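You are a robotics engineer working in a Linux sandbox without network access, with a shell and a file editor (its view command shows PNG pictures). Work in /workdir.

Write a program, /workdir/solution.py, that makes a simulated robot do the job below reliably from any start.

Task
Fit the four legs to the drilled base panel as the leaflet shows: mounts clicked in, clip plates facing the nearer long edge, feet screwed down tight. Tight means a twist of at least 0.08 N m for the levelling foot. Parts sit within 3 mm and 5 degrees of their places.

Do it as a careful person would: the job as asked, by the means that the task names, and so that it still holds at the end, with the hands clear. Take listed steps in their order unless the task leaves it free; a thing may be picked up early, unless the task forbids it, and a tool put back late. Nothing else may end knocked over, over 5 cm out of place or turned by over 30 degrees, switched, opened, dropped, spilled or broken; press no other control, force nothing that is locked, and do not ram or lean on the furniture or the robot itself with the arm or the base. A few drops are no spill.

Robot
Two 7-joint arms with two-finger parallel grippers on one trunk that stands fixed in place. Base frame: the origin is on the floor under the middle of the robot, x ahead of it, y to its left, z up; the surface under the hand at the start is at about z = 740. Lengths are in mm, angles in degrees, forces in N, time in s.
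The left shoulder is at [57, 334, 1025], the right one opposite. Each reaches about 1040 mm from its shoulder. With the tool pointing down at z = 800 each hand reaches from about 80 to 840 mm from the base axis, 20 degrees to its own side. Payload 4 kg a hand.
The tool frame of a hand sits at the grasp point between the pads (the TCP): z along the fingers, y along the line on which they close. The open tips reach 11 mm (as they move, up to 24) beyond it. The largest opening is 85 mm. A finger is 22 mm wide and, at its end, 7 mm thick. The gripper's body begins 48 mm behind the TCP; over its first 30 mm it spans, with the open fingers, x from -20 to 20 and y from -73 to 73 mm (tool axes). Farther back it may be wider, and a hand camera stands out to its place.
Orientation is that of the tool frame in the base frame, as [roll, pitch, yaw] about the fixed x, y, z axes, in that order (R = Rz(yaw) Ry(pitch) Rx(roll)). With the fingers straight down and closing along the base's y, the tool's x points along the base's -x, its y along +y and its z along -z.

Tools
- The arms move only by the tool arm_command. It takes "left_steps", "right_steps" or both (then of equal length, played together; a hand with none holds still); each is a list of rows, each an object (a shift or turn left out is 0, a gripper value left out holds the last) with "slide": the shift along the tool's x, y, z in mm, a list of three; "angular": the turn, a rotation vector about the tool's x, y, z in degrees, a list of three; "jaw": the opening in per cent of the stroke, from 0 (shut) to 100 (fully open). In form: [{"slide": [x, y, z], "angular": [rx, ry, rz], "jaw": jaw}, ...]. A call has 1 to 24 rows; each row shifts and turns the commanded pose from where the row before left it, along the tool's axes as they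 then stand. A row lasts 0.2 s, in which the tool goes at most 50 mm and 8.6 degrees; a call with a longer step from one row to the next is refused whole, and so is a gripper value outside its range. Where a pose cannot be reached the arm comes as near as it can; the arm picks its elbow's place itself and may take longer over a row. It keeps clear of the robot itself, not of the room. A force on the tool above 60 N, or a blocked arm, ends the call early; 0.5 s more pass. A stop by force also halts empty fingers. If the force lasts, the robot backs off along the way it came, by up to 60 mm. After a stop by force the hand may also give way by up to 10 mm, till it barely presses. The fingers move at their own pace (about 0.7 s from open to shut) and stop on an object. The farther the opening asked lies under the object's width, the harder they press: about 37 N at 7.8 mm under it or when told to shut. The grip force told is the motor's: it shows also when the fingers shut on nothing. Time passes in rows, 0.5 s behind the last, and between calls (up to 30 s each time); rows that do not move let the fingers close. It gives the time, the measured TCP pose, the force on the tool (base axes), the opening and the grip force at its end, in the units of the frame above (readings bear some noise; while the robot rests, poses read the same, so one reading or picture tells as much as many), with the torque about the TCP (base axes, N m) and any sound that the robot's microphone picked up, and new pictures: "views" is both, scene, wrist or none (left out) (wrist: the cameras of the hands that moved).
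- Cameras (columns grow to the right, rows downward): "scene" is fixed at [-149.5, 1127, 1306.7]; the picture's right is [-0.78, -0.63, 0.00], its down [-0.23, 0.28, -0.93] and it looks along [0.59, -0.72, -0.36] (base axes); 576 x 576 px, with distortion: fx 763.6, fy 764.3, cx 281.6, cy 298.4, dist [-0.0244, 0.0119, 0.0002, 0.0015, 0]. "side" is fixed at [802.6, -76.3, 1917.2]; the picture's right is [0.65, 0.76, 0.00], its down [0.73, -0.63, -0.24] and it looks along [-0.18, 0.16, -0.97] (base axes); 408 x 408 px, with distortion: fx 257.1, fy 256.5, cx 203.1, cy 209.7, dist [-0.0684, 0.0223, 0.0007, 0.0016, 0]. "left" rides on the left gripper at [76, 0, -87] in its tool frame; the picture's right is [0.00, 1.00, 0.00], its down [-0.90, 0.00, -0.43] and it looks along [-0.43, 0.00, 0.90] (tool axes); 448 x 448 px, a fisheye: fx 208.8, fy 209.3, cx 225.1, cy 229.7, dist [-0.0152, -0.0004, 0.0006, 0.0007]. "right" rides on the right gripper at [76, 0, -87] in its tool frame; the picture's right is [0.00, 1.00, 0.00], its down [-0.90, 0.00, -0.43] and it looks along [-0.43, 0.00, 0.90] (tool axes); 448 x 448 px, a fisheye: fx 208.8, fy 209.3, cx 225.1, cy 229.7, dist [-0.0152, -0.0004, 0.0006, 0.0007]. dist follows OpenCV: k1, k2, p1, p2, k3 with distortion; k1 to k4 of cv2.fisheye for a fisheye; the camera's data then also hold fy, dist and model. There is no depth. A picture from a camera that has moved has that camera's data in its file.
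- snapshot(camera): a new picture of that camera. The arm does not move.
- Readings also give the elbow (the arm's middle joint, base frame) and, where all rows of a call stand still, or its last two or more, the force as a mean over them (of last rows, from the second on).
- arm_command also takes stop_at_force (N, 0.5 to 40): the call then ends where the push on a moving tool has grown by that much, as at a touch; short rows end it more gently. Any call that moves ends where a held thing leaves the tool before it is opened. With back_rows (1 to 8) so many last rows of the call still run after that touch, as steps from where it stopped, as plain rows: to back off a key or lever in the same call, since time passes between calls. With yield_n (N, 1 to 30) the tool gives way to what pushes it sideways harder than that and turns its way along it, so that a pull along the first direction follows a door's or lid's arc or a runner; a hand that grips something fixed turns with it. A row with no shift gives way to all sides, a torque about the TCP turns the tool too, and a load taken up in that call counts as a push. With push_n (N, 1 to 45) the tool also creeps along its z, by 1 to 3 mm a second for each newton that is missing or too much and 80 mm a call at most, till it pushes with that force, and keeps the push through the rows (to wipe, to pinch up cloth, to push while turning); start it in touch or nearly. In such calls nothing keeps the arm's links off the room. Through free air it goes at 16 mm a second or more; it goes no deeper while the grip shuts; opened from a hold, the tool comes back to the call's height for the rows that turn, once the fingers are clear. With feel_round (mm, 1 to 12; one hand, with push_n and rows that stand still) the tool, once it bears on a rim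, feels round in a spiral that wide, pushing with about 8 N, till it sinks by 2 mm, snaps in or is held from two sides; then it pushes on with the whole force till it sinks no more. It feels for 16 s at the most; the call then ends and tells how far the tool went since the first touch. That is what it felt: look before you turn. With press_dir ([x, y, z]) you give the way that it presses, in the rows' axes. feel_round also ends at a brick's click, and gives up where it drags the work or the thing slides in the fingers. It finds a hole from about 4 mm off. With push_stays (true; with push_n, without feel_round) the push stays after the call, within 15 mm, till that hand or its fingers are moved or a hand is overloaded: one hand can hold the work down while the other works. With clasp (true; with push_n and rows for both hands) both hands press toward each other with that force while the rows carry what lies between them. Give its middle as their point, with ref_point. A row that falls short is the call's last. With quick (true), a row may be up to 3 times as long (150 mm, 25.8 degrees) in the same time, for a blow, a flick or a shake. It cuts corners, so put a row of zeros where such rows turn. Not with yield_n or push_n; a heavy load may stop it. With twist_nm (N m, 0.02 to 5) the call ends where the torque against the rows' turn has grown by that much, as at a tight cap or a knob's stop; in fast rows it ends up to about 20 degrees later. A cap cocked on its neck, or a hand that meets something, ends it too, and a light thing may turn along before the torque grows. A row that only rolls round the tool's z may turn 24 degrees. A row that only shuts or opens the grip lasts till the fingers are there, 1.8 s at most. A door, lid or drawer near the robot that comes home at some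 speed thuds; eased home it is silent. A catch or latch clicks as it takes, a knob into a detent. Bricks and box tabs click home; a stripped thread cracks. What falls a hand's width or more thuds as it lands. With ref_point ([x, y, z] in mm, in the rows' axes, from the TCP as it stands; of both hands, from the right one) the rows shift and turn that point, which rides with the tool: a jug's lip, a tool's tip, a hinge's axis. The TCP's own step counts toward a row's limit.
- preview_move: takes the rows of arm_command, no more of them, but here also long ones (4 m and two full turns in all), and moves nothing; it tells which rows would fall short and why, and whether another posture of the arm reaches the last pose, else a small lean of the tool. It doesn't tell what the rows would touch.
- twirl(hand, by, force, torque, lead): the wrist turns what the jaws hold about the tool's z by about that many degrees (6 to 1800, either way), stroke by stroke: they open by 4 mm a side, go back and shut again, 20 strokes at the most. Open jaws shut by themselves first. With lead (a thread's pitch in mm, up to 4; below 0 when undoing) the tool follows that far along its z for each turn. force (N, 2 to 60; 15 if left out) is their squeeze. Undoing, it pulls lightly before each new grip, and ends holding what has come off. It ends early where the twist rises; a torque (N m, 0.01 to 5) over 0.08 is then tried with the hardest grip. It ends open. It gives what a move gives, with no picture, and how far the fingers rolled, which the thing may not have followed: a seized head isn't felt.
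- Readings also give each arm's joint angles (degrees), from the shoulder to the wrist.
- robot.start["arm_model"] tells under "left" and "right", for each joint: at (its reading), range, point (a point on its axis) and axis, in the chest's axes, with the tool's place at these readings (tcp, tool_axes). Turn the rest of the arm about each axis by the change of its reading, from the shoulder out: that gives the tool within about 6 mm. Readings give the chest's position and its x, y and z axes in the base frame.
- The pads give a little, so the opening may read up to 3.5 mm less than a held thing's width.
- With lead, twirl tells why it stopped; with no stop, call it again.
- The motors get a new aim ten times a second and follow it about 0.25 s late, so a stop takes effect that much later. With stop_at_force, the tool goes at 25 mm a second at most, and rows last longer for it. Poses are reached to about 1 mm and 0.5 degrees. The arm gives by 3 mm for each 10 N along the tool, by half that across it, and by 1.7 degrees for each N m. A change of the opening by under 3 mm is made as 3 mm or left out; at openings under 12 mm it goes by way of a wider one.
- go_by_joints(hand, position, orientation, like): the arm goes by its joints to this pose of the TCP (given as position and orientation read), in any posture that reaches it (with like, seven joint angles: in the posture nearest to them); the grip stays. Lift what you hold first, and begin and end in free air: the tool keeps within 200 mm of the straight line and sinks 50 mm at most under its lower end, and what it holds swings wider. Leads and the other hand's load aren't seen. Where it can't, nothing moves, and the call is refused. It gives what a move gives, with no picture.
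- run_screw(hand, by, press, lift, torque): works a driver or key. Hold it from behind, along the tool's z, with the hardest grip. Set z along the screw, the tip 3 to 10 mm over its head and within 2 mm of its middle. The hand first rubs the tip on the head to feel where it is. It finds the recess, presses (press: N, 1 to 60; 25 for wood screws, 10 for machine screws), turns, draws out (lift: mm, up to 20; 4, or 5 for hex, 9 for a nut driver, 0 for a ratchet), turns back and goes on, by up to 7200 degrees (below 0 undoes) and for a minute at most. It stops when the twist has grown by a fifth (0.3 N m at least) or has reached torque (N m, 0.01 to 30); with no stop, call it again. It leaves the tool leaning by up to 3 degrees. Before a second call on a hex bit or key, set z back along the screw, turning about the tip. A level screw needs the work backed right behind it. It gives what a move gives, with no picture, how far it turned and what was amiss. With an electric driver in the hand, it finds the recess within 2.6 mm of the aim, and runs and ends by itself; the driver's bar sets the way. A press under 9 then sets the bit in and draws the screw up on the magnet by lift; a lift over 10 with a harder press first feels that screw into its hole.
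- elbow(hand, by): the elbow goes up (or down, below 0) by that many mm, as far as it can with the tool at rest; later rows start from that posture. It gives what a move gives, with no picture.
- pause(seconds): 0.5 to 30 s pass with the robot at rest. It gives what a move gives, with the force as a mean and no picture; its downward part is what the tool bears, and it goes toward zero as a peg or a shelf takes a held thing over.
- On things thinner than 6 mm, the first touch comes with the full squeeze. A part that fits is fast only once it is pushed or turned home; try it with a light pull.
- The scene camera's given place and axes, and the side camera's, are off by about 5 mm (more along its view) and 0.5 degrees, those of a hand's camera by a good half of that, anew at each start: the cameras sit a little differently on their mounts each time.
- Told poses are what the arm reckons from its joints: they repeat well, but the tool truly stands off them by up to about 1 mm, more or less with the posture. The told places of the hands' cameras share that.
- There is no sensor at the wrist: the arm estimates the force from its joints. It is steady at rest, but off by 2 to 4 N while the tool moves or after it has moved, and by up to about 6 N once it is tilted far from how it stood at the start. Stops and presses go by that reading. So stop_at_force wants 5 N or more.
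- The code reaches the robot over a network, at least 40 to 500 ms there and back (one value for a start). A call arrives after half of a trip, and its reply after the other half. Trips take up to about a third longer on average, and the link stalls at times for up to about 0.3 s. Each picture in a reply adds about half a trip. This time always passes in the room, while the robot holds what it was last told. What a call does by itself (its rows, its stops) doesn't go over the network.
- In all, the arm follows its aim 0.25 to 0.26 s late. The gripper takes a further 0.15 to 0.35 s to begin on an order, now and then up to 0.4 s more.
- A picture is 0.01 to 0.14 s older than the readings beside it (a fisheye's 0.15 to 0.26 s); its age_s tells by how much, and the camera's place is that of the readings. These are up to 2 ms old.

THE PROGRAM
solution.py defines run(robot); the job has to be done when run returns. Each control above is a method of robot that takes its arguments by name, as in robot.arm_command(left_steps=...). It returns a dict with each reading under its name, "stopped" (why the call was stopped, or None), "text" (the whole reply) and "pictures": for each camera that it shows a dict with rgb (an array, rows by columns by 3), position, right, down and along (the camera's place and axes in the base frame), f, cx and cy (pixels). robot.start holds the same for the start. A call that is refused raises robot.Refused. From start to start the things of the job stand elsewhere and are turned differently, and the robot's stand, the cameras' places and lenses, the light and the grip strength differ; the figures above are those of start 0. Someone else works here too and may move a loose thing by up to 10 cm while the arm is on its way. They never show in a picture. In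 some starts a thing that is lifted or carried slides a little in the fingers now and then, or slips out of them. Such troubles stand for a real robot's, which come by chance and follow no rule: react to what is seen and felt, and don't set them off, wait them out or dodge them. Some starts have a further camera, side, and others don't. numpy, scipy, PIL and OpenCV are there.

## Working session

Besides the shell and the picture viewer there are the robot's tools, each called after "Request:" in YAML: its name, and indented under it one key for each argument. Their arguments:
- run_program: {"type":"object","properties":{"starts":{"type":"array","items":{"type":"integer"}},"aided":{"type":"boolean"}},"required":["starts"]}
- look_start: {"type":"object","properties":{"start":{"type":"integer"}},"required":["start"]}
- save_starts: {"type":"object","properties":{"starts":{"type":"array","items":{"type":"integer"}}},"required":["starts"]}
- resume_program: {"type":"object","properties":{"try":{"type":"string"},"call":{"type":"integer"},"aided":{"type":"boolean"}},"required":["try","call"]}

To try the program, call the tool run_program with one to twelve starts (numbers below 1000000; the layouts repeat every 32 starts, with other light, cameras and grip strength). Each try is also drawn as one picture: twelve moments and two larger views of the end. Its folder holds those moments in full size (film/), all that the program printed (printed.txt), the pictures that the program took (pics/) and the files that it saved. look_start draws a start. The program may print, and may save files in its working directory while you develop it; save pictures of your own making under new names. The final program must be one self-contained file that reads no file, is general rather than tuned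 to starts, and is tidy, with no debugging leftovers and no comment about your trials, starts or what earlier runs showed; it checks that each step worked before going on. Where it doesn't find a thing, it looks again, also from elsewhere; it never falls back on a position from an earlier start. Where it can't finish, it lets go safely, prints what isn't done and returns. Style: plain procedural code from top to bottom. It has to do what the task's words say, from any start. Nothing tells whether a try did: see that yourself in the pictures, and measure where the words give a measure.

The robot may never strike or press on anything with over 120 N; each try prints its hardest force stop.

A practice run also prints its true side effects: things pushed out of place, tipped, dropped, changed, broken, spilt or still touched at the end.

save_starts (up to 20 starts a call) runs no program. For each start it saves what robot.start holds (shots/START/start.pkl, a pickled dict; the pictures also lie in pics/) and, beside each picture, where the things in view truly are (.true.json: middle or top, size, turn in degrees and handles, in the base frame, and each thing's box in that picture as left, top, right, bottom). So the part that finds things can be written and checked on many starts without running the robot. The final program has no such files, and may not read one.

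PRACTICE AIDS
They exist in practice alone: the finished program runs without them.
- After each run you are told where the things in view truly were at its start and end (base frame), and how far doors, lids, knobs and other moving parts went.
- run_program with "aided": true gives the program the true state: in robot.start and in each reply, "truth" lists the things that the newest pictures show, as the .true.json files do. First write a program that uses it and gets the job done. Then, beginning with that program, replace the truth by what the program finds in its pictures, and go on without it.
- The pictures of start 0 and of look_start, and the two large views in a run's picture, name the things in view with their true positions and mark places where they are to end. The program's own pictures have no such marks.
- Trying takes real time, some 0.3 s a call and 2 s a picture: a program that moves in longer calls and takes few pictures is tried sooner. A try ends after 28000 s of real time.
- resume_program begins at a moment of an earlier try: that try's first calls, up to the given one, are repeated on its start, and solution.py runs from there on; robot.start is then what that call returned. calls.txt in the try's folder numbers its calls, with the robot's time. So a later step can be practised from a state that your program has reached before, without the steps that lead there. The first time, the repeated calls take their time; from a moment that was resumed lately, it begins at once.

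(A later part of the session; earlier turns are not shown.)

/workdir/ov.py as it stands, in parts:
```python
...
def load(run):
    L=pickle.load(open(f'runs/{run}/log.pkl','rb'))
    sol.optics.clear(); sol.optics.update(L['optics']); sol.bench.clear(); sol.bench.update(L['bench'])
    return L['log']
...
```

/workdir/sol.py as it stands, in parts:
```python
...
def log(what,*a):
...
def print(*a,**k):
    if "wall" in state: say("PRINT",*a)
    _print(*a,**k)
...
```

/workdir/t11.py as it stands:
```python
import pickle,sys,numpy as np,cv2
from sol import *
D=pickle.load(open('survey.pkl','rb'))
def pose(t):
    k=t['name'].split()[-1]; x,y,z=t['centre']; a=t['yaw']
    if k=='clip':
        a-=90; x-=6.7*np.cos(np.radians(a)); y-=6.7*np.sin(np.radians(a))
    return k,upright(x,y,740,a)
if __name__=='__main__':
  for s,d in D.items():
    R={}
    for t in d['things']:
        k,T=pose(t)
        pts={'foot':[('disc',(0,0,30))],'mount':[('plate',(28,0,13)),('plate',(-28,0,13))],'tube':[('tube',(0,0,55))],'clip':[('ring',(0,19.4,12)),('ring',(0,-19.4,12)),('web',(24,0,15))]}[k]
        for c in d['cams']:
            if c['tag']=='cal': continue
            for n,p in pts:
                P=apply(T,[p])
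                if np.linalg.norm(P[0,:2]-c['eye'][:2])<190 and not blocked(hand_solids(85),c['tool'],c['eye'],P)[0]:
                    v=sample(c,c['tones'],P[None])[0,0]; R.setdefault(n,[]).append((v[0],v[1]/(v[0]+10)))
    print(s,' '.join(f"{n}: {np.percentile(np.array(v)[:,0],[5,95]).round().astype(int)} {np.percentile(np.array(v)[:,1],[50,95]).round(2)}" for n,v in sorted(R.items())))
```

```bash
cd /workdir && cat tr.sh st.py x_drop.py t53.py t33.py; ls runs | tail -20; ls runs/012_start0
```

```text
#!/bin/bash
# tr.sh run from to
awk -v a=${2:-0} -v b=${3:-99999} '$1+0>=a && $1+0<=b' runs/$1/trace.txt | grep -v "  seed \[" | uniq | sed -e "s/'//g" -e 's/stop_at_force/saf/' -e 's/ \[\]$//' -e 's/, /,/g' -e 's/  */ /g' | cut -c1-${W:-200}
# insertion statistics: heights after each push, per part
import sys,re,glob
for f in sorted(glob.glob(f'runs/{sys.argv[1]}*/trace.txt')):
    o=[]; cur=None; opt=''
    for l in open(f):
        w=l.split()
        if len(w)>4 and w[1]=='step':
            if w[2] in sys.argv[2:]: cur=w[2]; o.append('|' if w[5]=='0' else '')
            else: cur=None
        elif not cur or len(w)<2: continue
        elif 'push_n' in l: opt=('F' if 'feel_round' in l else '')+re.search(r"push_n': (\d+)",l).group(1)+('*' if 'snap' in l else '')
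        elif w[1]=='at': o.append(opt+':'+re.findall(r'-?\d+\.\d+',l)[3])
        elif w[1]=='PRINT': o.append('!')
        elif 'twirl' in l: o.append('T')
    print(f.split('/')[1][9:],re.sub(' +',' ',' '.join(o))[:420])

def _run(robot):
    note(robot.start); log('start',robot); explore(robot)
    global has_changed
    has_changed=lambda *a: False
    rng=np.random.default_rng(int(abs(state['left_position'][0]*10+optics['left']['white'][0]*100)))
    legs=[{"name":str(i),"hand":h,"fitted":[],"place":leg_places(optics[h]["panel"])[i],"facing":180 if i<2 else 0} for h,i in (("left",1),("left",3),("right",0),("right",2))]
    for n in range(14):
        hand='left' if n<7 else 'right'; kind=['mount','foot','tube','clip','foot','mount','clip'][n%7]
        try:
            leg=[l for l in legs if l['hand']==hand][rng.integers(2)]
            c=[t for t in things if t['kind']==kind and lean(t['T'])<5 and SIDE[hand]*(t['T'][1,3]-state['middle'][1])>215]
            p=min((plan_fitting(leg,t) for t in c),key=lambda p:p['cost'],default={'cost':np.inf})
            if p['cost']>60: continue
            hold=pick_up(robot,p)
            goal=beside_seat(kind,p['goal'],np.linalg.inv(hold))
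            got=[]
            global play
            keep=play
            play=lambda r,h,rows,**k: got.append(rows)
            try: travel(robot,hand,goal,load_solid(kind,hold))
            except Trouble: pass
            play=keep
            rows=got[0]; i=int(rng.integers(1,max(2,len(rows)-2)))
            rows=rows[:i+3]; rows[i]=dict(rows[i],jaw=100)
            play(robot,hand,rows)
            say('DROP',kind,i,len(got[0]),show(tool_pose(hand)@hold))
        except Trouble as t: say('trouble',t)
        try:
            set_jaws(robot,hand,85); T=tool_pose(hand); move(robot,hand,raised(T,max(TABLE+150-T[2,3],20)))
            survey(robot,hand)
            say('truth',[(t['name'].split()[-1],t['centre'],t['tilt']) for t in state['truth'] if t['tilt']])
        except Trouble as t: say('trouble',t)
    log('end')
from ov import *
from t20 import CEN
from multiprocessing import Pool
H=[h for h in pickle.load(open('holds.pkl','rb')) if h['s']!=29 or h['i']<74]
def est(h,spread,up):
    kind,cam=h['kind'],h['cam']; T=raised(cam['tool']@h['hold'],up)
    others=[(PARTS[t['kind']]['solids'],t['T']) for t in h['things'] if np.linalg.norm(t['T'][:2,3]-T[:2,3])<220]
    fits=[fit_part(kind,raised(T,-d)@upright(0,0,0,a),[cam],spread,others) for d in(0,4,8,12,16) for a in((0,-30,30) if kind=='tube' else (0,))]
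    k=int(np.argmax([q-0.02*(i>=len(fits)//5) for i,(_,q) in enumerate(fits)])); F,q=fits[k]
    e=cam['tool'][:3,:3].T@(apply(F,CEN[kind])-h['true'])
    dy=wrap(heading(F)+(90 if kind=='clip' else 0)-h['yaw'],PARTS[kind]['period']) if kind!='foot' else 0
    return np.r_[e,dy,abs(lean(F)-h['tilt']),q]
def job(a): return np.array([est(h,*a) for h in H])
if __name__=='__main__':
    V=eval(sys.argv[1])
    with Pool(2) as p: R=p.map(job,V,1)
    P=np.array([np.r_[-h['d'],0,0,0] for h in H])
    for v,r in zip(['prior']+V,[P]+R):
        print(v)
        for k in PARTS:
            x=r[[h['kind']==k for h in H]]; print('  ',k[0],len(x),'mean',x.mean(0)[:4].round(1),'sd',x.std(0)[:4].round(1),'max',np.abs(x).max(0)[:5].round(1),'qmin',x[:,5].min().round(2))
from ov import *
from t20 import CEN
NM={'leg mount':'mount','leg tube':'tube','kickboard clip':'clip','levelling foot':'foot'}
out=[]
for s in (10,11,19,12,0,1,17,29):
    L=load(f'012_start{s}'); o=[]
    for i,e in enumerate(L):
        if e['tag'] in('aim','stage') and e['truth']:
            k,hold=e['info'][:2]; T=e['tool']@hold; c=apply(T,CEN[k])
            tr=[t for t in e['truth'] if NM.get(t['name'])==k]
            if not tr: continue
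            t=min(tr,key=lambda t:np.linalg.norm(c-t['centre'])); d=e['tool'][:3,:3].T@(t['centre']-c)
            dy=wrap(t['yaw']-heading(T)-(90 if k=='clip' else 0),PARTS[k]['period']) if k!='foot' else 0
            cam=camof(e); cam.pop('truth'); out.append(dict(s=s,i=i,cam=cam,kind=k,hold=hold,true=np.array(t['centre']),tilt=t['tilt'],yaw=t['yaw'],things=e['things'],tag=e['tag'],d=d))
            if np.abs(d).max()>1.6 or abs(dy)>2 or abs(t['tilt']-lean(T))>2: o.append(f"#{i}{k[0]} {d.round(1).tolist()} y{dy:.0f} t{t['tilt']}/{lean(T):.0f}")
            else: o.append('.')
    print(s,' '.join(o).replace(', ',','))
pickle.dump(out,open('holds.pkl','wb'))
010_start1
010_start12
010_start17
010_start23
010_start5
011_start2
011_start3
011_start4
011_start6
011_start7
011_start8
011_start9
012_start0
012_start1
012_start10
012_start11
012_start12
012_start17
012_start19
012_start29
calls.txt
film
film.png
log.pkl
pics
printed.txt
solution.py
trace.txt
```

```bash
cd /workdir && for s in 0 1 10 11 12 17 19 29; do echo "== $s"; grep PRINT runs/012_start$s/trace.txt | cut -c1-130 | awk '{t=$1; $1=""; if($0!=p) print t,$0; p=$0}' | head -12; done; python st.py 012 tube; python st.py 012 clip foot; cat ov.py
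```

```text
== 0
548.5  PRINT far left leg, clip: the part slipped out of the fingers
712.0  PRINT near left leg, clip: no clip was found that can be gripped
718.8  PRINT near left leg, clip: the clip cannot be gripped in its seat
742.2  PRINT Not done: clip of the near left leg, foot of the near left leg, foot of the far left leg, foot of the near right leg,
== 1
145.6  PRINT near right leg, mount: things are not where they were
589.6  PRINT far right leg, clip: the clip cannot be gripped in its seat
611.7  PRINT Not done: clip of the far right leg, clip of the near right leg, clip of the far left leg, clip of the near left leg,
== 10
176.8  PRINT near right leg, mount: the fingers did not close on the mount
261.2  PRINT near right leg, mount: things are not where they were
810.5  PRINT near left leg, clip: the clip cannot be gripped in its seat
834.9  PRINT Not done: clip of the near left leg, foot of the near left leg, foot of the far left leg, foot of the near right leg,
== 11
660.0  PRINT near left leg, clip: things are not where they were
909.8  PRINT near left leg, clip: no clip was found that can be gripped
1518.4  PRINT near left leg, clip: the clip cannot be gripped in its seat
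1766.4  PRINT near left leg, clip: no clip was found that can be gripped
3156.3  PRINT Not done: clip of the near left leg, foot of the near left leg, foot of the far left leg, foot of the near right leg,
== 12
517.8  PRINT far left leg, clip: the part slipped out of the fingers
825.6  PRINT near left leg, clip: no clip was found that can be gripped
1143.7  PRINT near left leg, clip: things are not where they were
1375.2  PRINT near left leg, clip: no clip was found that can be gripped
3342.2  PRINT near left leg, clip: things are not where they were
3348.6  PRINT Not done: clip of the near left leg, foot of the near left leg, foot of the far left leg, foot of the near right leg,
== 17
586.2  PRINT near left leg, clip: the fingers met something on the way to the clip
600.4  PRINT near left leg, clip: the clip cannot be gripped in its seat
625.9  PRINT Not done: clip of the near left leg, foot of the near left leg, foot of the far left leg, foot of the near right leg,
== 19
614.0  PRINT near left leg, foot: the part slipped out of the fingers
1314.6  PRINT All four legs are fitted.
== 29
203.0  PRINT near right leg, mount: things are not where they were
288.9  PRINT near right leg, mount: the right arm did not get to its place (out of reach)
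619.0  PRINT far left leg, mount: things are not where they were
939.3  PRINT near left leg, tube: no tube was found that can be gripped
1396.3  PRINT far left leg, tube: things are not where they were
1754.8  PRINT far left leg, tube: the right arm did not get to its place (out of reach)
2056.8  PRINT far left leg, tube: things are not where they were
2392.5  PRINT far left leg, tube: the right arm did not get to its place (out of reach)
3153.1  PRINT Not done: tube of the far left leg, tube of the near right leg, tube of the far right leg, clip of the far right leg,
0 | 8:10.4 8:5.5 | 8:17.7 8:10.9 10:10.8 14:10.7 20:10.3 8:2.7 8:2.7 | 8:16.2 8:5.3 | 8:15.1 8:4.6 
1 | 8:21.2 8:9.3 8:9.1 10:8.9 14:8.4 20:4.9 | 8:13.8 8:11.6 10:7.1 | 8:15.2 8:5.0 | 8:21.1 8:9.2 8:9.1 10:8.9 14:8.7 20:8.0 8:4.6 8:4.6 
10 | 8:21.2 8:4.7 8:4.7 | 8:5.1 8:5.1 | 8:10.2 8:4.7 | 8:5.3 8:4.9 
11 | 8:5.4 8:5.4 | 8:7.0 8:5.4 | 8:5.0 8:5.0 | 8:3.6 8:3.6 
12 | 8:9.4 8:5.3 | 8:5.1 8:5.0 | 8:11.3 8:5.0 | 8:11.2 8:5.2 
17 | 8:5.1 8:5.1 | 8:4.7 8:4.7 | 8:5.5 8:5.5 | 8:5.2 8:5.2 
19 | 8:5.1 8:5.1 | 8:4.9 8:4.9 | 8:5.8 8:5.8 | 8:7.5 8:5.4 
29 | ! 8:22.0 8:4.5 8:4.5 | ! ! ! ! ! ! ! ! ! ! ! ! !
0 | 8:80.2 8:38.8 10:24.9 | 8:80.1 8:42.3 10:25.6 | ! 8:77.3 8:35.6 10:25.3 | ! ! ! ! ! ! ! ! ! ! ! ! !
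1 | 8:79.5 8:37.5 10:27.1 14:27.1 20:27.0 ! ! ! ! ! ! ! ! ! ! ! !
10 | 8:74.1 8:25.4 | 8:76.8 8:28.1 10:24.9 | 8:68.4 8:25.4 | 8:68.7 8:27.6 10:27.6 14:27.6 20:27.5 ! ! ! ! ! ! ! ! ! ! ! !
11 | 8:66.0 8:25.4 | 8:63.7 8:25.2 | 8:66.6 8:28.2 10:28.1 14:25.7 | ! ! ! ! ! ! ! ! ! ! ! ! !
12 | 8:74.5 8:27.0 | 8:78.1 8:38.7 10:25.4 | ! ! 8:69.5 8:25.4 | ! ! ! ! ! ! ! ! ! ! ! ! !
17 | 8:64.8 8:25.4 | 8:65.2 8:25.3 | 8:63.9 8:27.1 10:27.1 14:24.6 | ! ! ! ! ! ! ! ! ! ! ! ! !
19 | 8:71.8 8:25.4 | 8:79.0 8:25.6 | 8:67.3 8:25.9 | 8:66.1 8:25.3 | ! 8:87.8 T T | 8:87.8 T T | 8:88.2 T T | 8:88.6 T T !
29 
import pickle, sys, cv2, numpy as np, importlib
import sol
from sol import *
def load(run):
    L=pickle.load(open(f'runs/{run}/log.pkl','rb'))
    sol.optics.clear(); sol.optics.update(L['optics']); sol.bench.clear(); sol.bench.update(L['bench'])
    return L['log']
def camof(e): return sol.develop(e['hand'],e)
def draw(cam,items,centre=None,half=None,scale=2):
    im=cv2.resize(cam['rgb'],None,fx=scale,fy=scale,interpolation=cv2.INTER_CUBIC).copy()
    for kind,T,col in items:
        p=contour(kind,T,cam['eye'])[0]
        for u,v in (project(cam,p)+0.5)*scale-0.5:
            if 0<=u<im.shape[1] and 0<=v<im.shape[0]: im[int(round(v))%im.shape[0],int(round(u))%im.shape[1]]=col
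    if centre is not None:
        u,v=(project(cam,centre)*scale).astype(int); h=half*scale
        im=np.pad(im,((h,h),(h,h),(0,0)))[max(v,0):max(v,0)+2*h,max(u,0):max(u,0)+2*h]
    return im
def save(name,ims,cols=3):
    H=max(i.shape[0] for i in ims); W=max(i.shape[1] for i in ims)
    ims=[np.pad(i,((0,H-i.shape[0]),(0,W-i.shape[1]),(0,0))) for i in ims]
    while len(ims)%cols: ims.append(np.zeros_like(ims[0]))
    cv2.imwrite('v/'+name+'.png',np.vstack([np.hstack(ims[i:i+cols]) for i in range(0,len(ims),cols)])[...,::-1])
def label(im,t):
    im=np.ascontiguousarray(im); cv2.putText(im,t,(3,14),0,0.5,(255,255,0),1); return im
```

```bash
cd /workdir && W=220 ./tr.sh 012_start1 555 595; W=220 ./tr.sh 012_start10 775 812; W=220 ./tr.sh 012_start17 570 601; sed -n 1,40p t31.py
```

```text
 562.3 #52 aim
 562.3 hold clip [-0.4,0.1,-24.9] y167.8 t[-0.2,-0.4] -> [0.3,0.4,-24.8] y167.4 t[-0.9,-0.9] 0.88 alt 0.88
 562.3 seat clip [ 0.08 -0.47 5.51] 0.9374840335946935
 566.0 r {saf: 8} [694.4,-80.6,874.4] [-178.9,-1.0,12.9] F [-0.7,0.5,1.4] gap 41.1 q4 38.3 q7 -15.8
 568.2 r {push_n: 8} [694.0,-81.5,860.2] [-178.9,-0.9,12.9] F [-1.3,-1.5,1.0] gap 41.1 q4 39.9 q7 -16.1
 568.2 at [0.6,-0.9,79.5] y0.2 t[0.1,-0.1]
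 573.5 r {push_n: 8} [693.9,-81.1,818.2] [-178.9,-0.9,12.9] F [0.4,-0.1,1.7] gap 41.1 q4 43.2 q7 -16.7
 573.5 at [0.5,-0.5,37.5] y0.2 t[0.1,-0.1]
 576.1 r {push_n: 10} [694.0,-80.3,807.8] [-178.8,-1.1,13.0] F [-3.9,-0.9,10.8] gap 41.1 q4 44.1 q7 -16.8
 576.1 at [0.7,0.4,27.1] y0.3 t[-0.1,-0.3]
 578.7 r {push_n: 14} [693.9,-80.2,807.8] [-178.8,-1.2,13.0] F [-5.9,-1.6,14.9] gap 41.1 q4 44.3 q7 -16.8
 578.7 at [0.6,0.5,27.1] y0.3 t[-0.2,-0.3]
 581.3 r {push_n: 20} [693.9,-80.2,807.7] [-178.8,-1.2,13.0] F [-7.9,-2.6,20.0] gap 41.1 q4 44.2 q7 -16.8
 581.3 at [0.6,0.5,27.0] y0.3 t[-0.2,-0.3]
 586.5 step clip far right 1
 589.6 #53 check
 589.6 plate -1.5000000000000002 0.8831004
 589.6 PRINT far right leg,clip: the clip cannot be gripped in its seat
 589.6 step clip far right 2
 591.3 #54 check
 591.3 plate -1.0 0.92524
 591.3 PRINT far right leg,clip: the clip cannot be gripped in its seat
 591.3 step clip far right 3
 593.1 #55 check
 593.1 plate -1.0 1.0194297
 593.1 PRINT far right leg,clip: the clip cannot be gripped in its seat
 593.1 step clip far right 4
 594.8 #56 check
 594.8 plate -1.0 0.9232142
 594.8 PRINT far right leg,clip: the clip cannot be gripped in its seat
 594.8 step clip far right 5
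 782.7 #77 aim
 782.7 hold clip [-0.6,-0.0,-24.9] y-168.1 t[0.1,0.3] -> [0.3,-0.1,-24.8] y-168.9 t[-0.4,1.0] 0.91 alt 0.91
 782.7 seat clip [ 0.37 -0.21 5.5 ] 0.9687798883899673
 786.5 l {saf: 8} [517.6,179.1,873.8] [179.3,-0.2,169.0] F [-0.7,0.8,0.9] gap 41.6 q4 92.2 q7 125.8
 788.7 l {push_n: 8} [517.2,179.4,849.5] [179.2,-0.2,169.0] F [-0.7,-0.1,0.0] gap 41.6 q4 93.8 q7 124.5
 788.7 at [-0.2,0.1,68.7] y-179.8 t[-0.2,0.2]
 794.1 l {push_n: 8} [518.3,178.8,808.4] [179.1,0.0,169.1] F [-1.8,2.5,8.7] gap 41.6 q4 95.8 q7 122.2
 794.1 at [1.0,-0.5,27.6] y-179.8 t[-0.4,0.1]
 796.8 l {push_n: 10} [518.2,178.8,808.4] [179.1,0.1,169.1] F [-1.2,2.8,8.5] gap 41.6 q4 95.9 q7 122.2
 796.8 at [1.0,-0.5,27.6] y-179.8 t[-0.5,0.2]
 799.4 l {push_n: 14} [518.3,178.8,808.3] [178.9,0.2,169.2] F [-2.6,3.9,14.2] gap 41.6 q4 96.0 q7 122.0
 799.4 at [1.1,-0.4,27.6] y-179.7 t[-0.6,-0.0]
 802.0 l {push_n: 20} [518.3,178.8,808.2] [178.9,0.3,169.2] F [-4.3,4.7,19.9] gap 41.6 q4 96.1 q7 121.9
 802.0 at [1.2,-0.4,27.5] y-179.7 t[-0.7,-0.0]
 807.2 step clip near left 1
 810.5 #78 check
 810.5 plate 2.5 0.8094473
 810.5 PRINT near left leg,clip: the clip cannot be gripped in its seat
 810.5 step clip near left 2
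 572.5 #52 check
 572.5 plate -1.5000000000000002 0.92278236
 572.5 step clip near left 0
 572.5 plan direct 15.3 left clip [479.4,516.9,740.1] y153.3 t[-0.0,0.0] w 42.5 pitch 0 open 62.5 pick [479. 517. 765. 333. -0. -0. -0.] goal [517. 229. 806. -0. 0. 0. 0.] lean 0
 578.3 #53 pick clip [479.4,516.9,740.1] y153.3 t[-0.0,0.0] -> [480.3,516.9,740.1] y153.0 t[-0.0,0.0] 0.82
 586.2 l {saf: 12} [480.1,517.1,773.6] [-179.6,0.1,152.8] F [-0.3,-0.4,1.6] gap 63.2 q4 104.2 q7 -166.5 [stopped in row 12 (left hand): the force on the tool changed by as much as was asked; the commanded pose now l]
 586.2 PRINT near left leg,clip: the fingers met something on the way to the clip
 586.2 step clip near left 1
 600.4 #54 check
 600.4 plate 19.0 0.16513371
 600.4 PRINT near left leg,clip: the clip cannot be gripped in its seat
 600.4 step clip near left 2
# offline: plan and play all moves of the true layouts on a kinematic stand-in
import sys,time,pickle,json,glob
import sol
from sol import *
from t11 import pose,D
sol.log=lambda *a:None
st=pickle.load(open('shots/0/start.pkl','rb'))
PP=pickle.load(open('panels.pkl','rb'))
class Fake:
    t=0
    def arm_command(s,**k):
        h='left' if 'left_steps' in k else 'right'
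        T=tool_pose(h); rows=k[h+'_steps']; assert 1<=len(rows)<=24
        out={'stopped':None,'text':''}
        for r in rows:
            sl,an=np.array(r.get('slide',(0,0,0))),np.array(r.get('angular',(0,0,0)))
            assert np.linalg.norm(sl)<=50 and np.linalg.norm(an)<=8.6
            T=T@frame(sl,turn(an))
            if 'jaw' in r: out[h+'_finger_gap']=r['jaw']*.85 or s.width
        s.t+=0.2*len(rows)+0.7
        out[h+'_position']=T[:3,3]; out[h+'_orientation']=Rotation.from_matrix(T[:3,:3]).as_euler('xyz',degrees=True)
        p=here(h); q=waypoint(h,T,172-state[h+'_joint angles'][6])
        out[h+'_joint angles']=[0]*6+[172-SIDE[h]*(q[3]-bearing(h,apply(T,(0,0,-WRIST))))]
        return out
for s in map(int,sys.argv[1:]):
    tr={}
    for f in glob.glob(f'shots/{s}/pics/*.true.json'):
        j=json.load(open(f)); j=j if isinstance(j,list) else j.get('things',j)
        for t in j: tr[(t['name'],tuple(t['centre']))]=t
    tr=list(tr.values())
    parts=[t for t in tr if t['name'] in('leg mount','leg tube','kickboard clip','levelling foot')]
    note(st); state.update(avoided=[],tried=[])
    panel=D[s]['panel'] if s in D else PP[s][:4]
    bench.clear(); bench.update(map_bench(D[s]['cams'],panel) if s in D else dict(panel=panel,fixtures=np.zeros((0,3))))
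    for h in SIDE: optics[h]=dict(panel=panel)
    things[:]=[dict(kind=k,T=T) for k,T in map(pose,parts)]
    R=Fake(); out=[f'n{len(things)}']; t0=time.time()
    sol.look_before_gripping=lambda *a:None
    pick0=sol.__dict__.setdefault('pick0',sol.pick_up)
    def pick(robot,way): R.width=way['width']; pick0(robot,way)
```

```bash
cd /workdir && W=260 ./tr.sh 012_start0 530 550; W=260 ./tr.sh 012_start12 500 520;  grep -h "slipped" runs/*/printed.txt | sort | uniq -c; grep -c . runs/012_start12/printed.txt; head -5 runs/012_start12/printed.txt; grep -l slipped runs/*/printed.txt
```

```text
 535.0 #49 pick clip [617.1,423.8,740.5] y-2.0 t[-0.0,0.0] -> [616.7,423.9,740.5] y-1.8 t[0.0,-0.0] 0.74
 542.5 l {saf: 12} [617.2,423.7,764.6] [179.8,-0.4,-1.6] F [-1.0,-0.4,1.3] gap 62.5 q4 80.4 q7 11.4
 544.4 carry 13 rows z [37,37,37,37,53,53,53]
 548.5 l {} [623.6,180.1,826.8] [-180.0,-0.2,0.0] F [-0.8,0.3,-0.2] gap 0.0 q4 73.4 q7 -13.6 [stopped in row 17 (left hand): the held thing left the tool; the commanded pose is now the measured one]
 548.5 PRINT far left leg,clip: the part slipped out of the fingers
 548.5 step clip far left 1
 504.2 #48 pick clip [706.8,389.6,740.2] y-149.9 t[-0.0,-0.0] -> [707.0,389.4,740.3] y-149.7 t[-0.0,-0.0] 0.73
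 512.0 l {saf: 12} [706.9,389.1,763.3] [-179.7,0.4,-149.9] F [0.5,-1.0,0.1] gap 62.4 q4 56.3 q7 146.7
 513.8 carry 22 rows z [37,37,37,37,37,53,53,53]
 517.8 l {} [600.7,276.0,793.2] [179.9,0.4,-53.7] F [-0.3,-0.3,-1.1] gap 27.2 q4 84.4 q7 55.4 [stopped in row 16 (left hand): the held thing left the tool; the commanded pose is now the measured one]
 517.8 PRINT far left leg,clip: the part slipped out of the fingers
 517.8 step clip far left 1
      3 far left leg, clip: the part slipped out of the fingers
      1 near left leg, foot: the part slipped out of the fingers
      1 near left leg, tube: the part slipped out of the fingers
15
far left leg, clip: the part slipped out of the fingers
far left leg, clip: the part slipped out of the fingers
near left leg, clip: no clip was found that can be gripped
near left leg, clip: no clip was found that can be gripped
near left leg, clip: things are not where they were
runs/010_start1/printed.txt
runs/012_start0/printed.txt
runs/012_start12/printed.txt
runs/012_start19/printed.txt
```

```bash
cd /workdir && W=260 ./tr.sh 012_start12 519 700 | head -30; W=260 ./tr.sh 012_start19 600 615;  W=260 ./tr.sh 010_start1 | grep -B6 slipped
```

```text
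 524.3 #49 check
 524.3 plate -40.0 0.039590463
 548.5 things 16 [(f,868,-261),(f,763,-286),(f,703,517),(f,509,497),(c,589,307),(c,465,399)]
 548.5 plan direct 11.9 left clip [589.8,307.8,740.3] y-85.7 t[-0.0,0.0] w 42.5 pitch 0 open 62.5 pick [590. 308. 764. 94. -0. -0. -0.] goal [694. 180. 805. 180. 0. 0. 0.] lean 0
 559.5 #56 pick clip [589.8,307.8,740.3] y-85.7 t[-0.0,0.0] -> [590.3,308.3,740.3] y-86.0 t[0.0,0.0] 0.75
 567.3 l {saf: 12} [590.5,308.4,765.2] [179.9,0.1,-85.8] F [2.0,-0.4,0.6] gap 62.4 q4 88.2 q7 87.7
 569.1 carry 13 rows z [37,52,53,53,53,53,53]
 573.3 l {} [623.4,179.8,837.7] [-179.9,-0.1,0.3] F [0.7,-1.1,-0.6] gap 0.0 q4 73.4 q7 2.1 [stopped in row 18 (left hand): the held thing left the tool; the commanded pose is now the measured one]
 573.3 PRINT far left leg,clip: the part slipped out of the fingers
 573.3 step clip far left 2
 578.2 #57 check
 578.2 plate 40.0 0.03906919
 602.7 things 15 [(f,868,-261),(f,763,-286),(f,509,497),(f,703,517),(c,465,400)]
 644.6 things 15 [(f,868,-261),(f,763,-286),(f,509,497),(f,703,517),(c,465,400)]
 692.3 things 15 [(f,868,-261),(f,763,-286),(f,509,497),(f,703,517),(c,465,400)]
 600.0 #54 pick foot [605.5,592.1,740.8] y1.0 t[0.0,-0.0] -> [606.2,592.1,740.8] y2.3 t[-0.0,-0.0] 0.96
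 607.8 l {saf: 12} [605.8,592.4,771.7] [-179.7,0.1,2.5] F [-0.6,2.0,1.0] gap 74.0 q4 69.2 q7 22.8
 609.8 carry 17 rows z [43,43,43,43,43,43,52,59,64]
 614.0 l {} [627.3,337.0,798.6] [-179.7,0.2,-101.1] F [0.3,1.6,-0.1] gap 10.8 q4 78.3 q7 85.5 [stopped in row 16 (left hand): the held thing left the tool; the commanded pose is now the measured one]
 614.0 PRINT near left leg,foot: the part slipped out of the fingers
 614.0 step foot near left 1
 211.0 #29 check
 211.0 step tube near left 0
 211.0 plan direct 3.8 left [585.8,577.3,739.9] y49.9 t[0.0,-0.0] pitch 0 open 54 pick [586. 577. 816. 230. 0. 0. 0.] goal [518. 230. 837. 180. 0. 0. 0.]
 216.3 #30 pick tube [585.8,577.3,739.9] y49.9 t[0.0,-0.0] -> [585.9,577.8,739.9] y51.0 t[0.0,-0.0] 0.97
 222.1 l {saf: 12} [586.1,577.9,815.3] [179.9,0.0,51.0] F [1.4,0.2,3.2] gap 54.4 q4 75.3 q7 -1.5
 226.4 l {} [469.5,284.0,876.1] [-179.9,-0.4,7.9] F [0.9,-0.3,1.0] gap 0.0 q4 108.9 q7 6.3 [stopped in row 12 (left hand): the held thing left the tool; the commanded pose is now the measured one]
 226.4 PRINT near left leg,tube: the part slipped out of the fingers
```

```bash
cd /workdir && W=230 ./tr.sh 012_start29 0 945 | grep -v -e " at \[" -e "push_n" -e "carry" -e "saf" -e " seat " -e " aim" -e "check" | cut -c1-230 | head -70; cat t37.py; (OMP_NUM_THREADS=1 python t37.py > o1.txt 2>&1 &)
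```

```text
 35.9 calibrated left [ 0.99 1.28 -0.59 0.24 -0.15 -0.24] [604.94 24.75 755.62 0.09] [213.5 199.5 188.5] 0.1914510328649226
 73.6 calibrated right [4.18 3.75 2.45 0.27 0.21 0.01] [604.46 24.64 754.55 0.13] [245. 238.5 230. ] 0.1612201245032759
 73.6 things 11 [(f,737,-435),(f,859,329),(f,860,-296),(f,845,435),(m,569,-267),(m,546,320),(m,465,310),(c,625,437),(c,480,431),(m,741,-239),(c,625,-600,40)]
 118.5 things 11 [(f,737,-435),(f,859,329),(f,860,-296),(f,845,435),(m,569,-267),(m,546,320),(m,465,310),(c,625,437),(c,480,431),(m,741,-239),(c,625,-600,40)]
 136.6 things 11 [(f,737,-435),(f,859,329),(f,860,-296),(f,845,435),(m,569,-267),(m,546,320),(m,465,310),(c,625,437),(c,480,431),(m,741,-239),(c,625,-600,40)]
 154.3 things 11 [(f,737,-435),(f,859,329),(f,860,-296),(f,845,435),(m,569,-267),(m,546,320),(m,465,310),(c,625,437),(c,480,431),(m,741,-239),(c,625,-600,40)]
 154.3 step mount far right 0
 154.3 plan direct 9.0 right mount [569.4,-267.7,738.7] y152.6 t[-0.0,0.0] w 43 pitch 0 open 63 pick [ 569. -268. 776. -117. -0. -0. -0.] goal [ 693. -130. 783. -180. 0. 0. 0.] lean 0
 163.0 #27 pick mount [569.4,-267.7,738.7] y152.6 t[-0.0,0.0] -> [569.5,-267.6,738.6] y152.7 t[-0.0,-0.0] 0.93
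 176.1 hold mount [-0.3,0.0,-37.9] y-90.0 t[-0.2,-0.0] -> [0.7,0.1,-38.2] y-89.8 t[-0.7,0.3] 0.96 alt 0.96
 195.1 step mount far right 1
 198.1 seen mount [-0.2,-0.4,0.3] y-0.0 t[0.0,-0.1] 0.99
 198.1 step mount near right 0
 198.1 plan direct 12.2 right mount [741.0,-239.0,739.1] y172.3 t[0.0,-0.0] w 43 pitch 0 open 63 pick [ 741. -239. 777. -98. 0. 0. 0.] goal [ 517. -131. 783. 0. 0. 0. 0.] lean 0
 203.0 #30 pick mount [741.0,-239.0,739.1] y172.3 t[0.0,-0.0] -> [740.3,-239.4,739.0] y172.3 t[-0.0,0.0] 0.99
 203.0 changes [(mount,[395.3,-197.1,775.2] y179.9 t[-48.6,0.1],0.65,False)] 1
 203.0 PRINT near right leg,mount: things are not where they were
 203.0 step mount near right 1
 207.9 seen mount [5.3,-2.9,8.3] y-0.2 t[-0.2,0.0] 0.08
 237.6 things 11 [(f,859,329),(f,845,435),(m,546,320),(m,465,310),(c,625,437),(c,480,431),(f,737,-435),(f,860,-296),(t,556,-488),(m,740,-239)]
 279.9 things 11 [(f,859,329),(f,845,435),(m,546,320),(m,465,310),(c,625,437),(c,480,431),(f,737,-435),(f,860,-296),(t,556,-488),(m,740,-239)]
 288.9 PRINT near right leg,mount: the right arm did not get to its place (out of reach)
 288.9 step mount near right 2
 292.9 PRINT near right leg,mount: the right arm did not get to its place (out of reach)
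 292.9 step mount near right 3
 295.9 seen mount [5.2,-3.6,3.3] y0.8 t[-0.2,0.0] 0.08
 325.8 things 12 [(f,859,329),(f,845,435),(m,546,320),(m,465,310),(c,625,437),(c,480,431),(f,737,-436),(f,861,-296),(m,740,-239),(c,610,-566,60),(c,615,-635,46)]
 368.4 things 13 [(f,859,329),(f,845,435),(m,546,320),(m,465,310),(c,625,437),(c,480,431),(f,737,-436),(f,861,-296),(m,740,-239),(c,610,-566,60),(c,615,-635,46),(t,556,-488)]
 386.7 things 13 [(f,859,329),(f,845,435),(m,546,320),(m,465,310),(c,625,437),(c,480,431),(f,737,-436),(f,861,-296),(m,740,-239),(c,610,-566,60),(c,615,-635,46),(t,556,-488)]
 406.4 things 13 [(f,859,329),(f,845,435),(m,546,320),(m,465,310),(c,625,437),(c,480,431),(f,737,-436),(f,861,-296),(m,740,-239),(c,610,-566,60),(c,615,-635,46),(t,556,-488)]
 439.6 things 13 [(f,737,-436),(f,861,-296),(m,740,-239),(c,610,-566,60),(c,615,-635,46),(t,556,-488),(f,859,328),(f,845,435),(m,546,320),(c,625,437),(c,481,431),(m,465,310)]
 481.9 things 13 [(f,737,-436),(f,861,-296),(m,740,-239),(c,610,-566,60),(c,615,-635,46),(t,556,-488),(f,859,328),(f,845,435),(m,546,320),(c,625,437),(c,481,431),(m,465,310)]
 502.0 things 13 [(f,737,-436),(f,861,-296),(m,740,-239),(c,610,-566,60),(c,615,-635,46),(t,556,-488),(f,859,328),(f,845,435),(m,546,320),(c,625,437),(c,481,431),(m,465,310)]
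 520.5 things 13 [(f,737,-436),(f,861,-296),(m,740,-239),(c,610,-566,60),(c,615,-635,46),(t,556,-488),(f,859,328),(f,845,435),(m,546,320),(c,625,437),(c,481,431),(m,465,310)]
 520.5 plan direct 14.3 right mount [741.0,-239.5,738.3] y172.1 t[-0.0,-0.0] w 43 pitch 0 open 63 pick [ 741. -239. 776. -278. 0. -0. 0.] goal [ 517. -131. 783. -180. 0. 0. 0.] lean 0
 533.4 #72 pick mount [741.0,-239.5,738.3] y172.1 t[-0.0,-0.0] -> [740.5,-239.4,738.3] y172.4 t[-0.0,0.0] 0.91
 547.8 hold mount [-1.0,-0.0,-37.7] y89.8 t[0.3,0.1] -> [-2.3,0.0,-37.3] y90.4 t[0.8,0.2] 0.68 alt 0.85 SLID [-4.4,-1.6,-34.0] y89.4 t[1.9,3.0]
 563.5 hold mount [-4.4,-1.6,-34.0] y89.4 t[1.9,3.0] -> [-5.5,-1.8,-33.5] y89.4 t[3.0,3.4] 0.85 alt 0.86
 578.9 hold mount [-5.5,-1.8,-33.5] y89.4 t[3.0,3.4] -> [-4.7,-0.7,-33.9] y84.0 t[2.9,3.8] 0.68 alt 0.87 SLID [1.1,-0.2,-39.0] y90.8 t[-0.2,1.1]
 601.0 step mount near right 4
 609.1 seen mount [0.1,-0.0,0.5] y-0.3 t[-0.2,-0.4] 0.99
 609.1 step mount far left 0
 609.1 plan direct 8.9 left mount [546.7,320.6,739.5] y90.4 t[-0.0,-0.0] w 43 pitch 0 open 63 pick [547. 321. 777. 180. 0. -0. 0.] goal [693. 180. 784. 180. 0. 0. 0.] lean 0
 619.0 #77 pick mount [546.7,320.6,739.5] y90.4 t[-0.0,-0.0] -> [546.9,321.5,739.5] y90.6 t[-0.0,-0.0] 0.97
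 619.0 changes [(tube,[633.4,322.3,739.1] y33.0 t[0.0,0.0],1.0,False)] 1
 619.0 PRINT far left leg,mount: things are not where they were
 619.0 step mount far left 1
 622.0 seen mount [2.6,-2.6,-9.0] y0.3 t[-0.1,0.2] 0.09
 646.8 things 13 [(f,737,-436),(f,861,-296),(c,610,-566,60),(c,615,-635,46),(t,556,-488),(f,859,329),(f,845,435),(m,465,310),(c,625,437),(c,481,431),(m,546,320)]
 689.1 things 13 [(f,737,-436),(f,861,-296),(c,610,-566,60),(c,615,-635,46),(t,556,-488),(f,859,329),(f,845,435),(m,465,310),(c,625,437),(c,481,431),(m,546,320)]
 706.8 things 13 [(f,737,-436),(f,861,-296),(c,610,-566,60),(c,615,-635,46),(t,556,-488),(f,859,329),(f,845,435),(m,465,310),(c,625,437),(c,481,431),(m,546,320)]
 724.0 things 13 [(f,737,-436),(f,861,-296),(c,610,-566,60),(c,615,-635,46),(t,556,-488),(f,859,329),(f,845,435),(m,465,310),(c,625,437),(c,481,431),(m,546,320)]
 757.9 things 12 [(f,859,329),(f,845,435),(m,465,310),(c,625,437),(c,481,431),(m,546,320),(f,860,-296),(f,737,-436),(c,624,-627,48),(c,632,-596,42)]
 801.2 things 12 [(f,859,329),(f,845,435),(m,465,310),(c,625,437),(c,481,431),(m,546,320),(f,860,-296),(f,737,-436),(c,624,-627,48),(c,632,-596,42)]
 819.6 things 12 [(f,859,329),(f,845,435),(m,465,310),(c,625,437),(c,481,431),(m,546,320),(f,860,-296),(f,737,-436),(c,624,-627,48),(c,632,-596,42)]
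 841.3 things 12 [(f,859,329),(f,845,435),(m,465,310),(c,625,437),(c,481,431),(m,546,320),(f,860,-296),(f,737,-436),(c,624,-627,48),(c,632,-596,42)]
 841.3 plan direct 10.4 left mount [546.7,320.9,739.5] y90.3 t[-0.0,0.0] w 43 pitch 0 open 63 pick [547. 321. 777. 90. -0. -0. -0.] goal [693. 180. 784. 270. 0. 0. 0.] lean 0
 853.1 #109 pick mount [546.7,320.9,739.5] y90.3 t[-0.0,0.0] -> [547.0,321.7,739.6] y90.5 t[-0.0,-0.0] 0.92
 853.1 changes [(tube,[634.2,323.8,739.0] y87.6 t[-0.0,-0.0],0.97,False)] 0
 869.9 hold mount [-0.8,0.0,-38.5] y-0.3 t[-0.1,-0.1] -> [-0.3,0.4,-38.9] y-0.3 t[-0.1,-0.1] 1.0 alt 1.0
 885.8 step mount far left 2
 891.0 seen mount [1.4,-0.1,0.9] y-0.2 t[-0.8,0.3] 0.99
 891.0 step mount near left 0
 891.0 plan direct 10.3 left mount [465.6,310.8,739.1] y96.9 t[-0.0,-0.0] w 43 pitch 0 open 63 pick [466. 311. 777. 97. 0. -0. 0.] goal [517. 180. 784. 270. 0. 0. 0.] lean 0
 895.5 #112 pick mount [465.6,310.8,739.1] y96.9 t[-0.0,-0.0] -> [465.7,311.5,739.1] y96.8 t[-0.0,0.0] 0.83
 915.8 hold mount [-0.2,-0.0,-38.2] y0.2 t[0.0,0.0] -> [0.7,0.3,-38.5] y0.2 t[0.2,0.1] 1.0 alt 1.0
 929.0 step mount near left 1
 939.3 seen mount [0.2,-0.5,-1.0] y0.1 t[0.2,0.2] 0.98
 939.3 step tube near left 0
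 939.3 plan direct inf
# recognition of displaced parts: all logged surveys
from ov import *
from t20 import CEN
import time,glob
from multiprocessing import Pool
sol.log=lambda *a:None
NM={'leg mount':'mount','leg tube':'tube','kickboard clip':'clip','levelling foot':'foot'}
S=[dict(s,known=[]) for s in pickle.load(open('drops.pkl','rb')) if s['truth']]
for f in sorted(glob.glob('sv*.pkl')):
    for c in pickle.load(open(f,'rb')):
        c['cams']=[camera(e,c['optics'][c['hand']]['mounting']) for e in c['shots']]; S.append(c)
cases=[]; seen=set()
for i,s in enumerate(S):
    P=s['bench']['panel']
    for x in s['truth']:
        c=np.array(x['centre']); kind=NM.get(x['name'])
        if not kind or c[2]<700 or SIDE[s['hand']]*(c[1]-P[1])<-90: continue
        if any(np.linalg.norm(apply(t['T'],CEN[t['kind']])-c)<8 for t in s['known']): continue
        key=(s['run'],tuple(c),s['hand'])
        if key in seen or not(x['tilt'] or ground(P,c)>750): continue
        seen.add(key); cases.append((i,x))
def prep(s): return [dict(c,tones=tones(c,s['optics'][s['hand']]['white'])) for c in s['cams']]
def one(b):
    i,x=b; s=S[i]; cams=prep(s); B=s['bench']; kind=NM[x['name']]
    d=np.linalg.norm(B['grid'][...,:2]-x['centre'][:2],axis=2)
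    first=find_parts(cams,B,s['known'],d<90,lacking(s['known']))[0]; f=[t for t in first if t['quality']>SURE[t['kind']]]
    def match(f): return min([(np.linalg.norm(apply(t['T'],CEN[t['kind']])-x['centre']),t) for t in f],key=lambda c:c[0],default=(99,None))
    if match(f)[0]>20: f=f+[t for t in find_parts(cams,B,s['known']+f,d<60,[kind],True)[0] if t['kind']==kind]
    d,t=match(f)
    dl=99 if t is None else min(abs(lean(t['T'])-x['tilt']),abs(180-lean(t['T'])-x['tilt']) if kind=='clip' else 99)
    fp=[(t['kind'],round(t['quality'],2)) for t in f if min(np.linalg.norm(apply(t['T'],CEN[t['kind']])-y['centre']) for y in s['truth'])>12]
    ok=d<4 and t['kind']==kind and dl<6
    if ok and kind=='clip' and not x['tilt']: ok=abs(wrap(x['yaw']-90-heading(t['T'])))<4
    return ok and not fp,f"{i}{kind[0]}{x['tilt']}{'P' if ground(B['panel'],np.array(x['centre']))>750 else ''} "+(f"{'ok' if ok else 'BAD '+t['kind']} d{d:.0f} l{dl:.0f} q{t['quality']:.2f}" if d<30 else 'NONE')+(f" fp{fp}" if fp else '')
if __name__=='__main__':
    sel=[b for b in cases if len(sys.argv)<2 or NM[b[1]['name']] in sys.argv[1:]]
    t0=time.time()
    with Pool(2) as p: R=p.map(one,sel,1)
    print(sum(r[0] for r in R),len(R),round(time.time()-t0),'s:','; '.join(r[1] for r in R if not r[0] or len(sys.argv)>1))
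```

View /workdir/runs/012_start29/film.png

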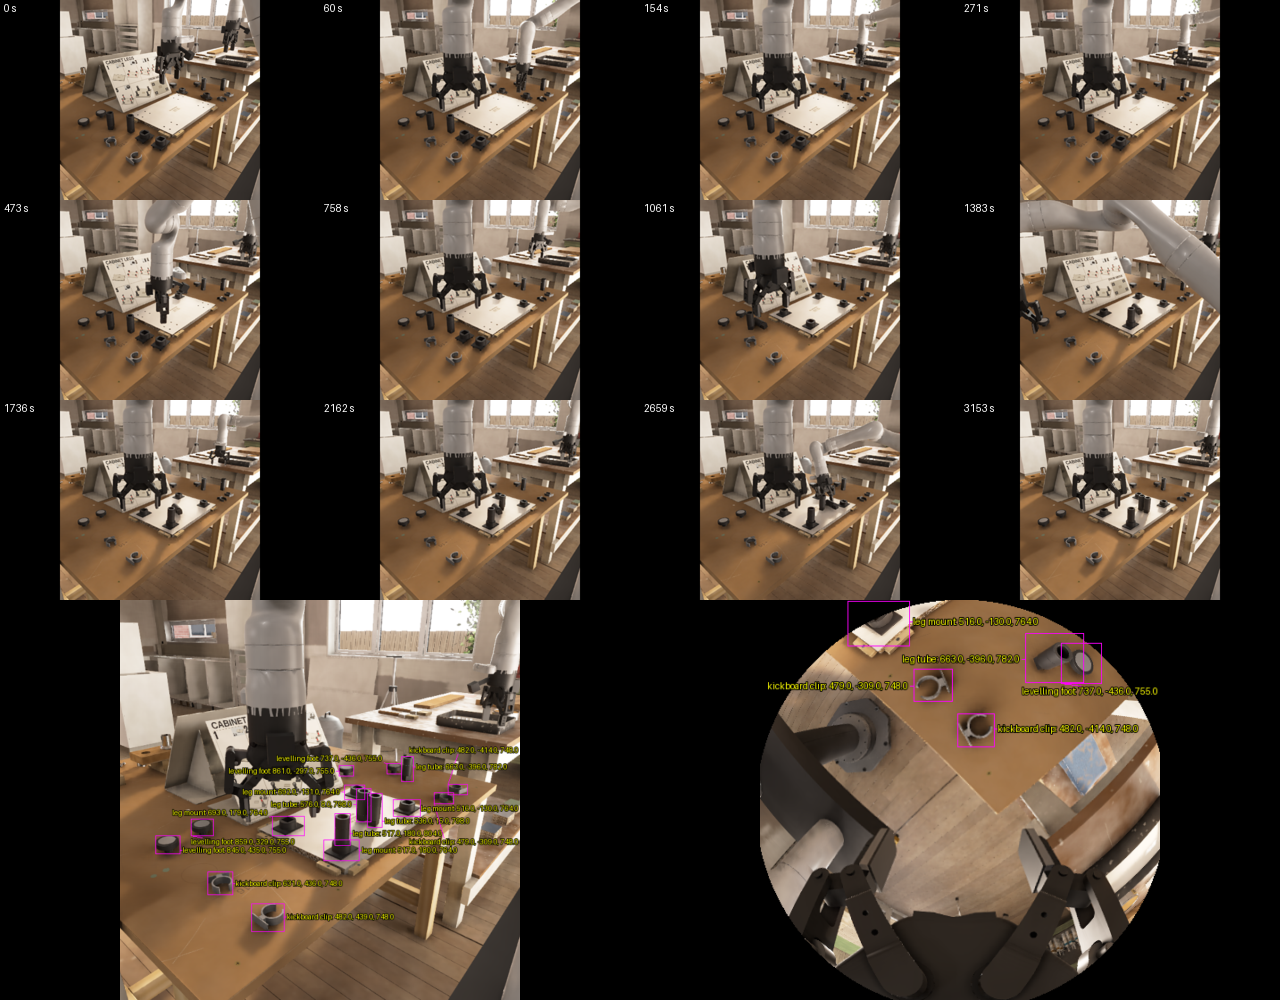

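```bash
cd /workdir && W=230 ./tr.sh 012_start29 275 296; awk '$1>275 && $1<296' runs/012_start29/trace.txt | grep seed | cut -c1-150 | tail -5; grep -n "" runs/012_start29/calls.txt | awk '$0 ~ /2[89][0-9]\./' | cut -c1-250 | head; python - <<'E'
import pickle
L=pickle.load(open('runs/012_start29/log.pkl','rb'))['log']
for i,e in enumerate(L):
    if 235<e['time']<297: print(i,e['time'],e['tag'],e['hand'],e['tool'][:3,3].round(),e['info'] if e['tag']=='station' else '')
E
```

```text
 279.9 things 11 [(f,859,329),(f,845,435),(m,546,320),(m,465,310),(c,625,437),(c,480,431),(f,737,-435),(f,860,-296),(t,556,-488),(m,740,-239)]
 288.9 PRINT near right leg,mount: the right arm did not get to its place (out of reach)
 288.9 step mount near right 2
 292.9 PRINT near right leg,mount: the right arm did not get to its place (out of reach)
 292.9 step mount near right 3
 295.9 #41 check
 295.9 seen mount [5.2,-3.6,3.3] y0.8 t[-0.2,0.0] 0.08
105:105 280.1 s snapshot
106:106 285.7 s arm_command
107:107 288.9 s arm_command
108:108 292.9 s arm_command
109:109 294.3 s arm_command
110:110 295.9 s arm_command
111:111 296.0 s snapshot
732:732 2281.4 s arm_command
733:733 2281.5 s snapshot
734:734 2288.5 s arm_command
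36 235.3 station right [ 533. -246.  985.] (np.float64(-72.12181146623736), np.float64(270.2638954165345), 245, 10)
37 237.6 station right [ 552. -456.  986.] (np.float64(-52.12181146623736), np.float64(480.2638954165345), 245, 10)
38 270.8 station right [ 634. -587.  900.] (np.float64(29.19149403096469), np.float64(611.9053823223012), 160, 50, np.int64(0))
39 275.1 station right [ 634. -587.  901.] (np.float64(29.19149403096469), np.float64(611.9053823223012), 160, 170, np.int64(0))
40 279.9 station right [ 634. -587.  900.] (np.float64(29.19149403096469), np.float64(611.9053823223012), 160, 290, np.int64(0))
41 295.9 check right [ 517. -131.  888.] 
```

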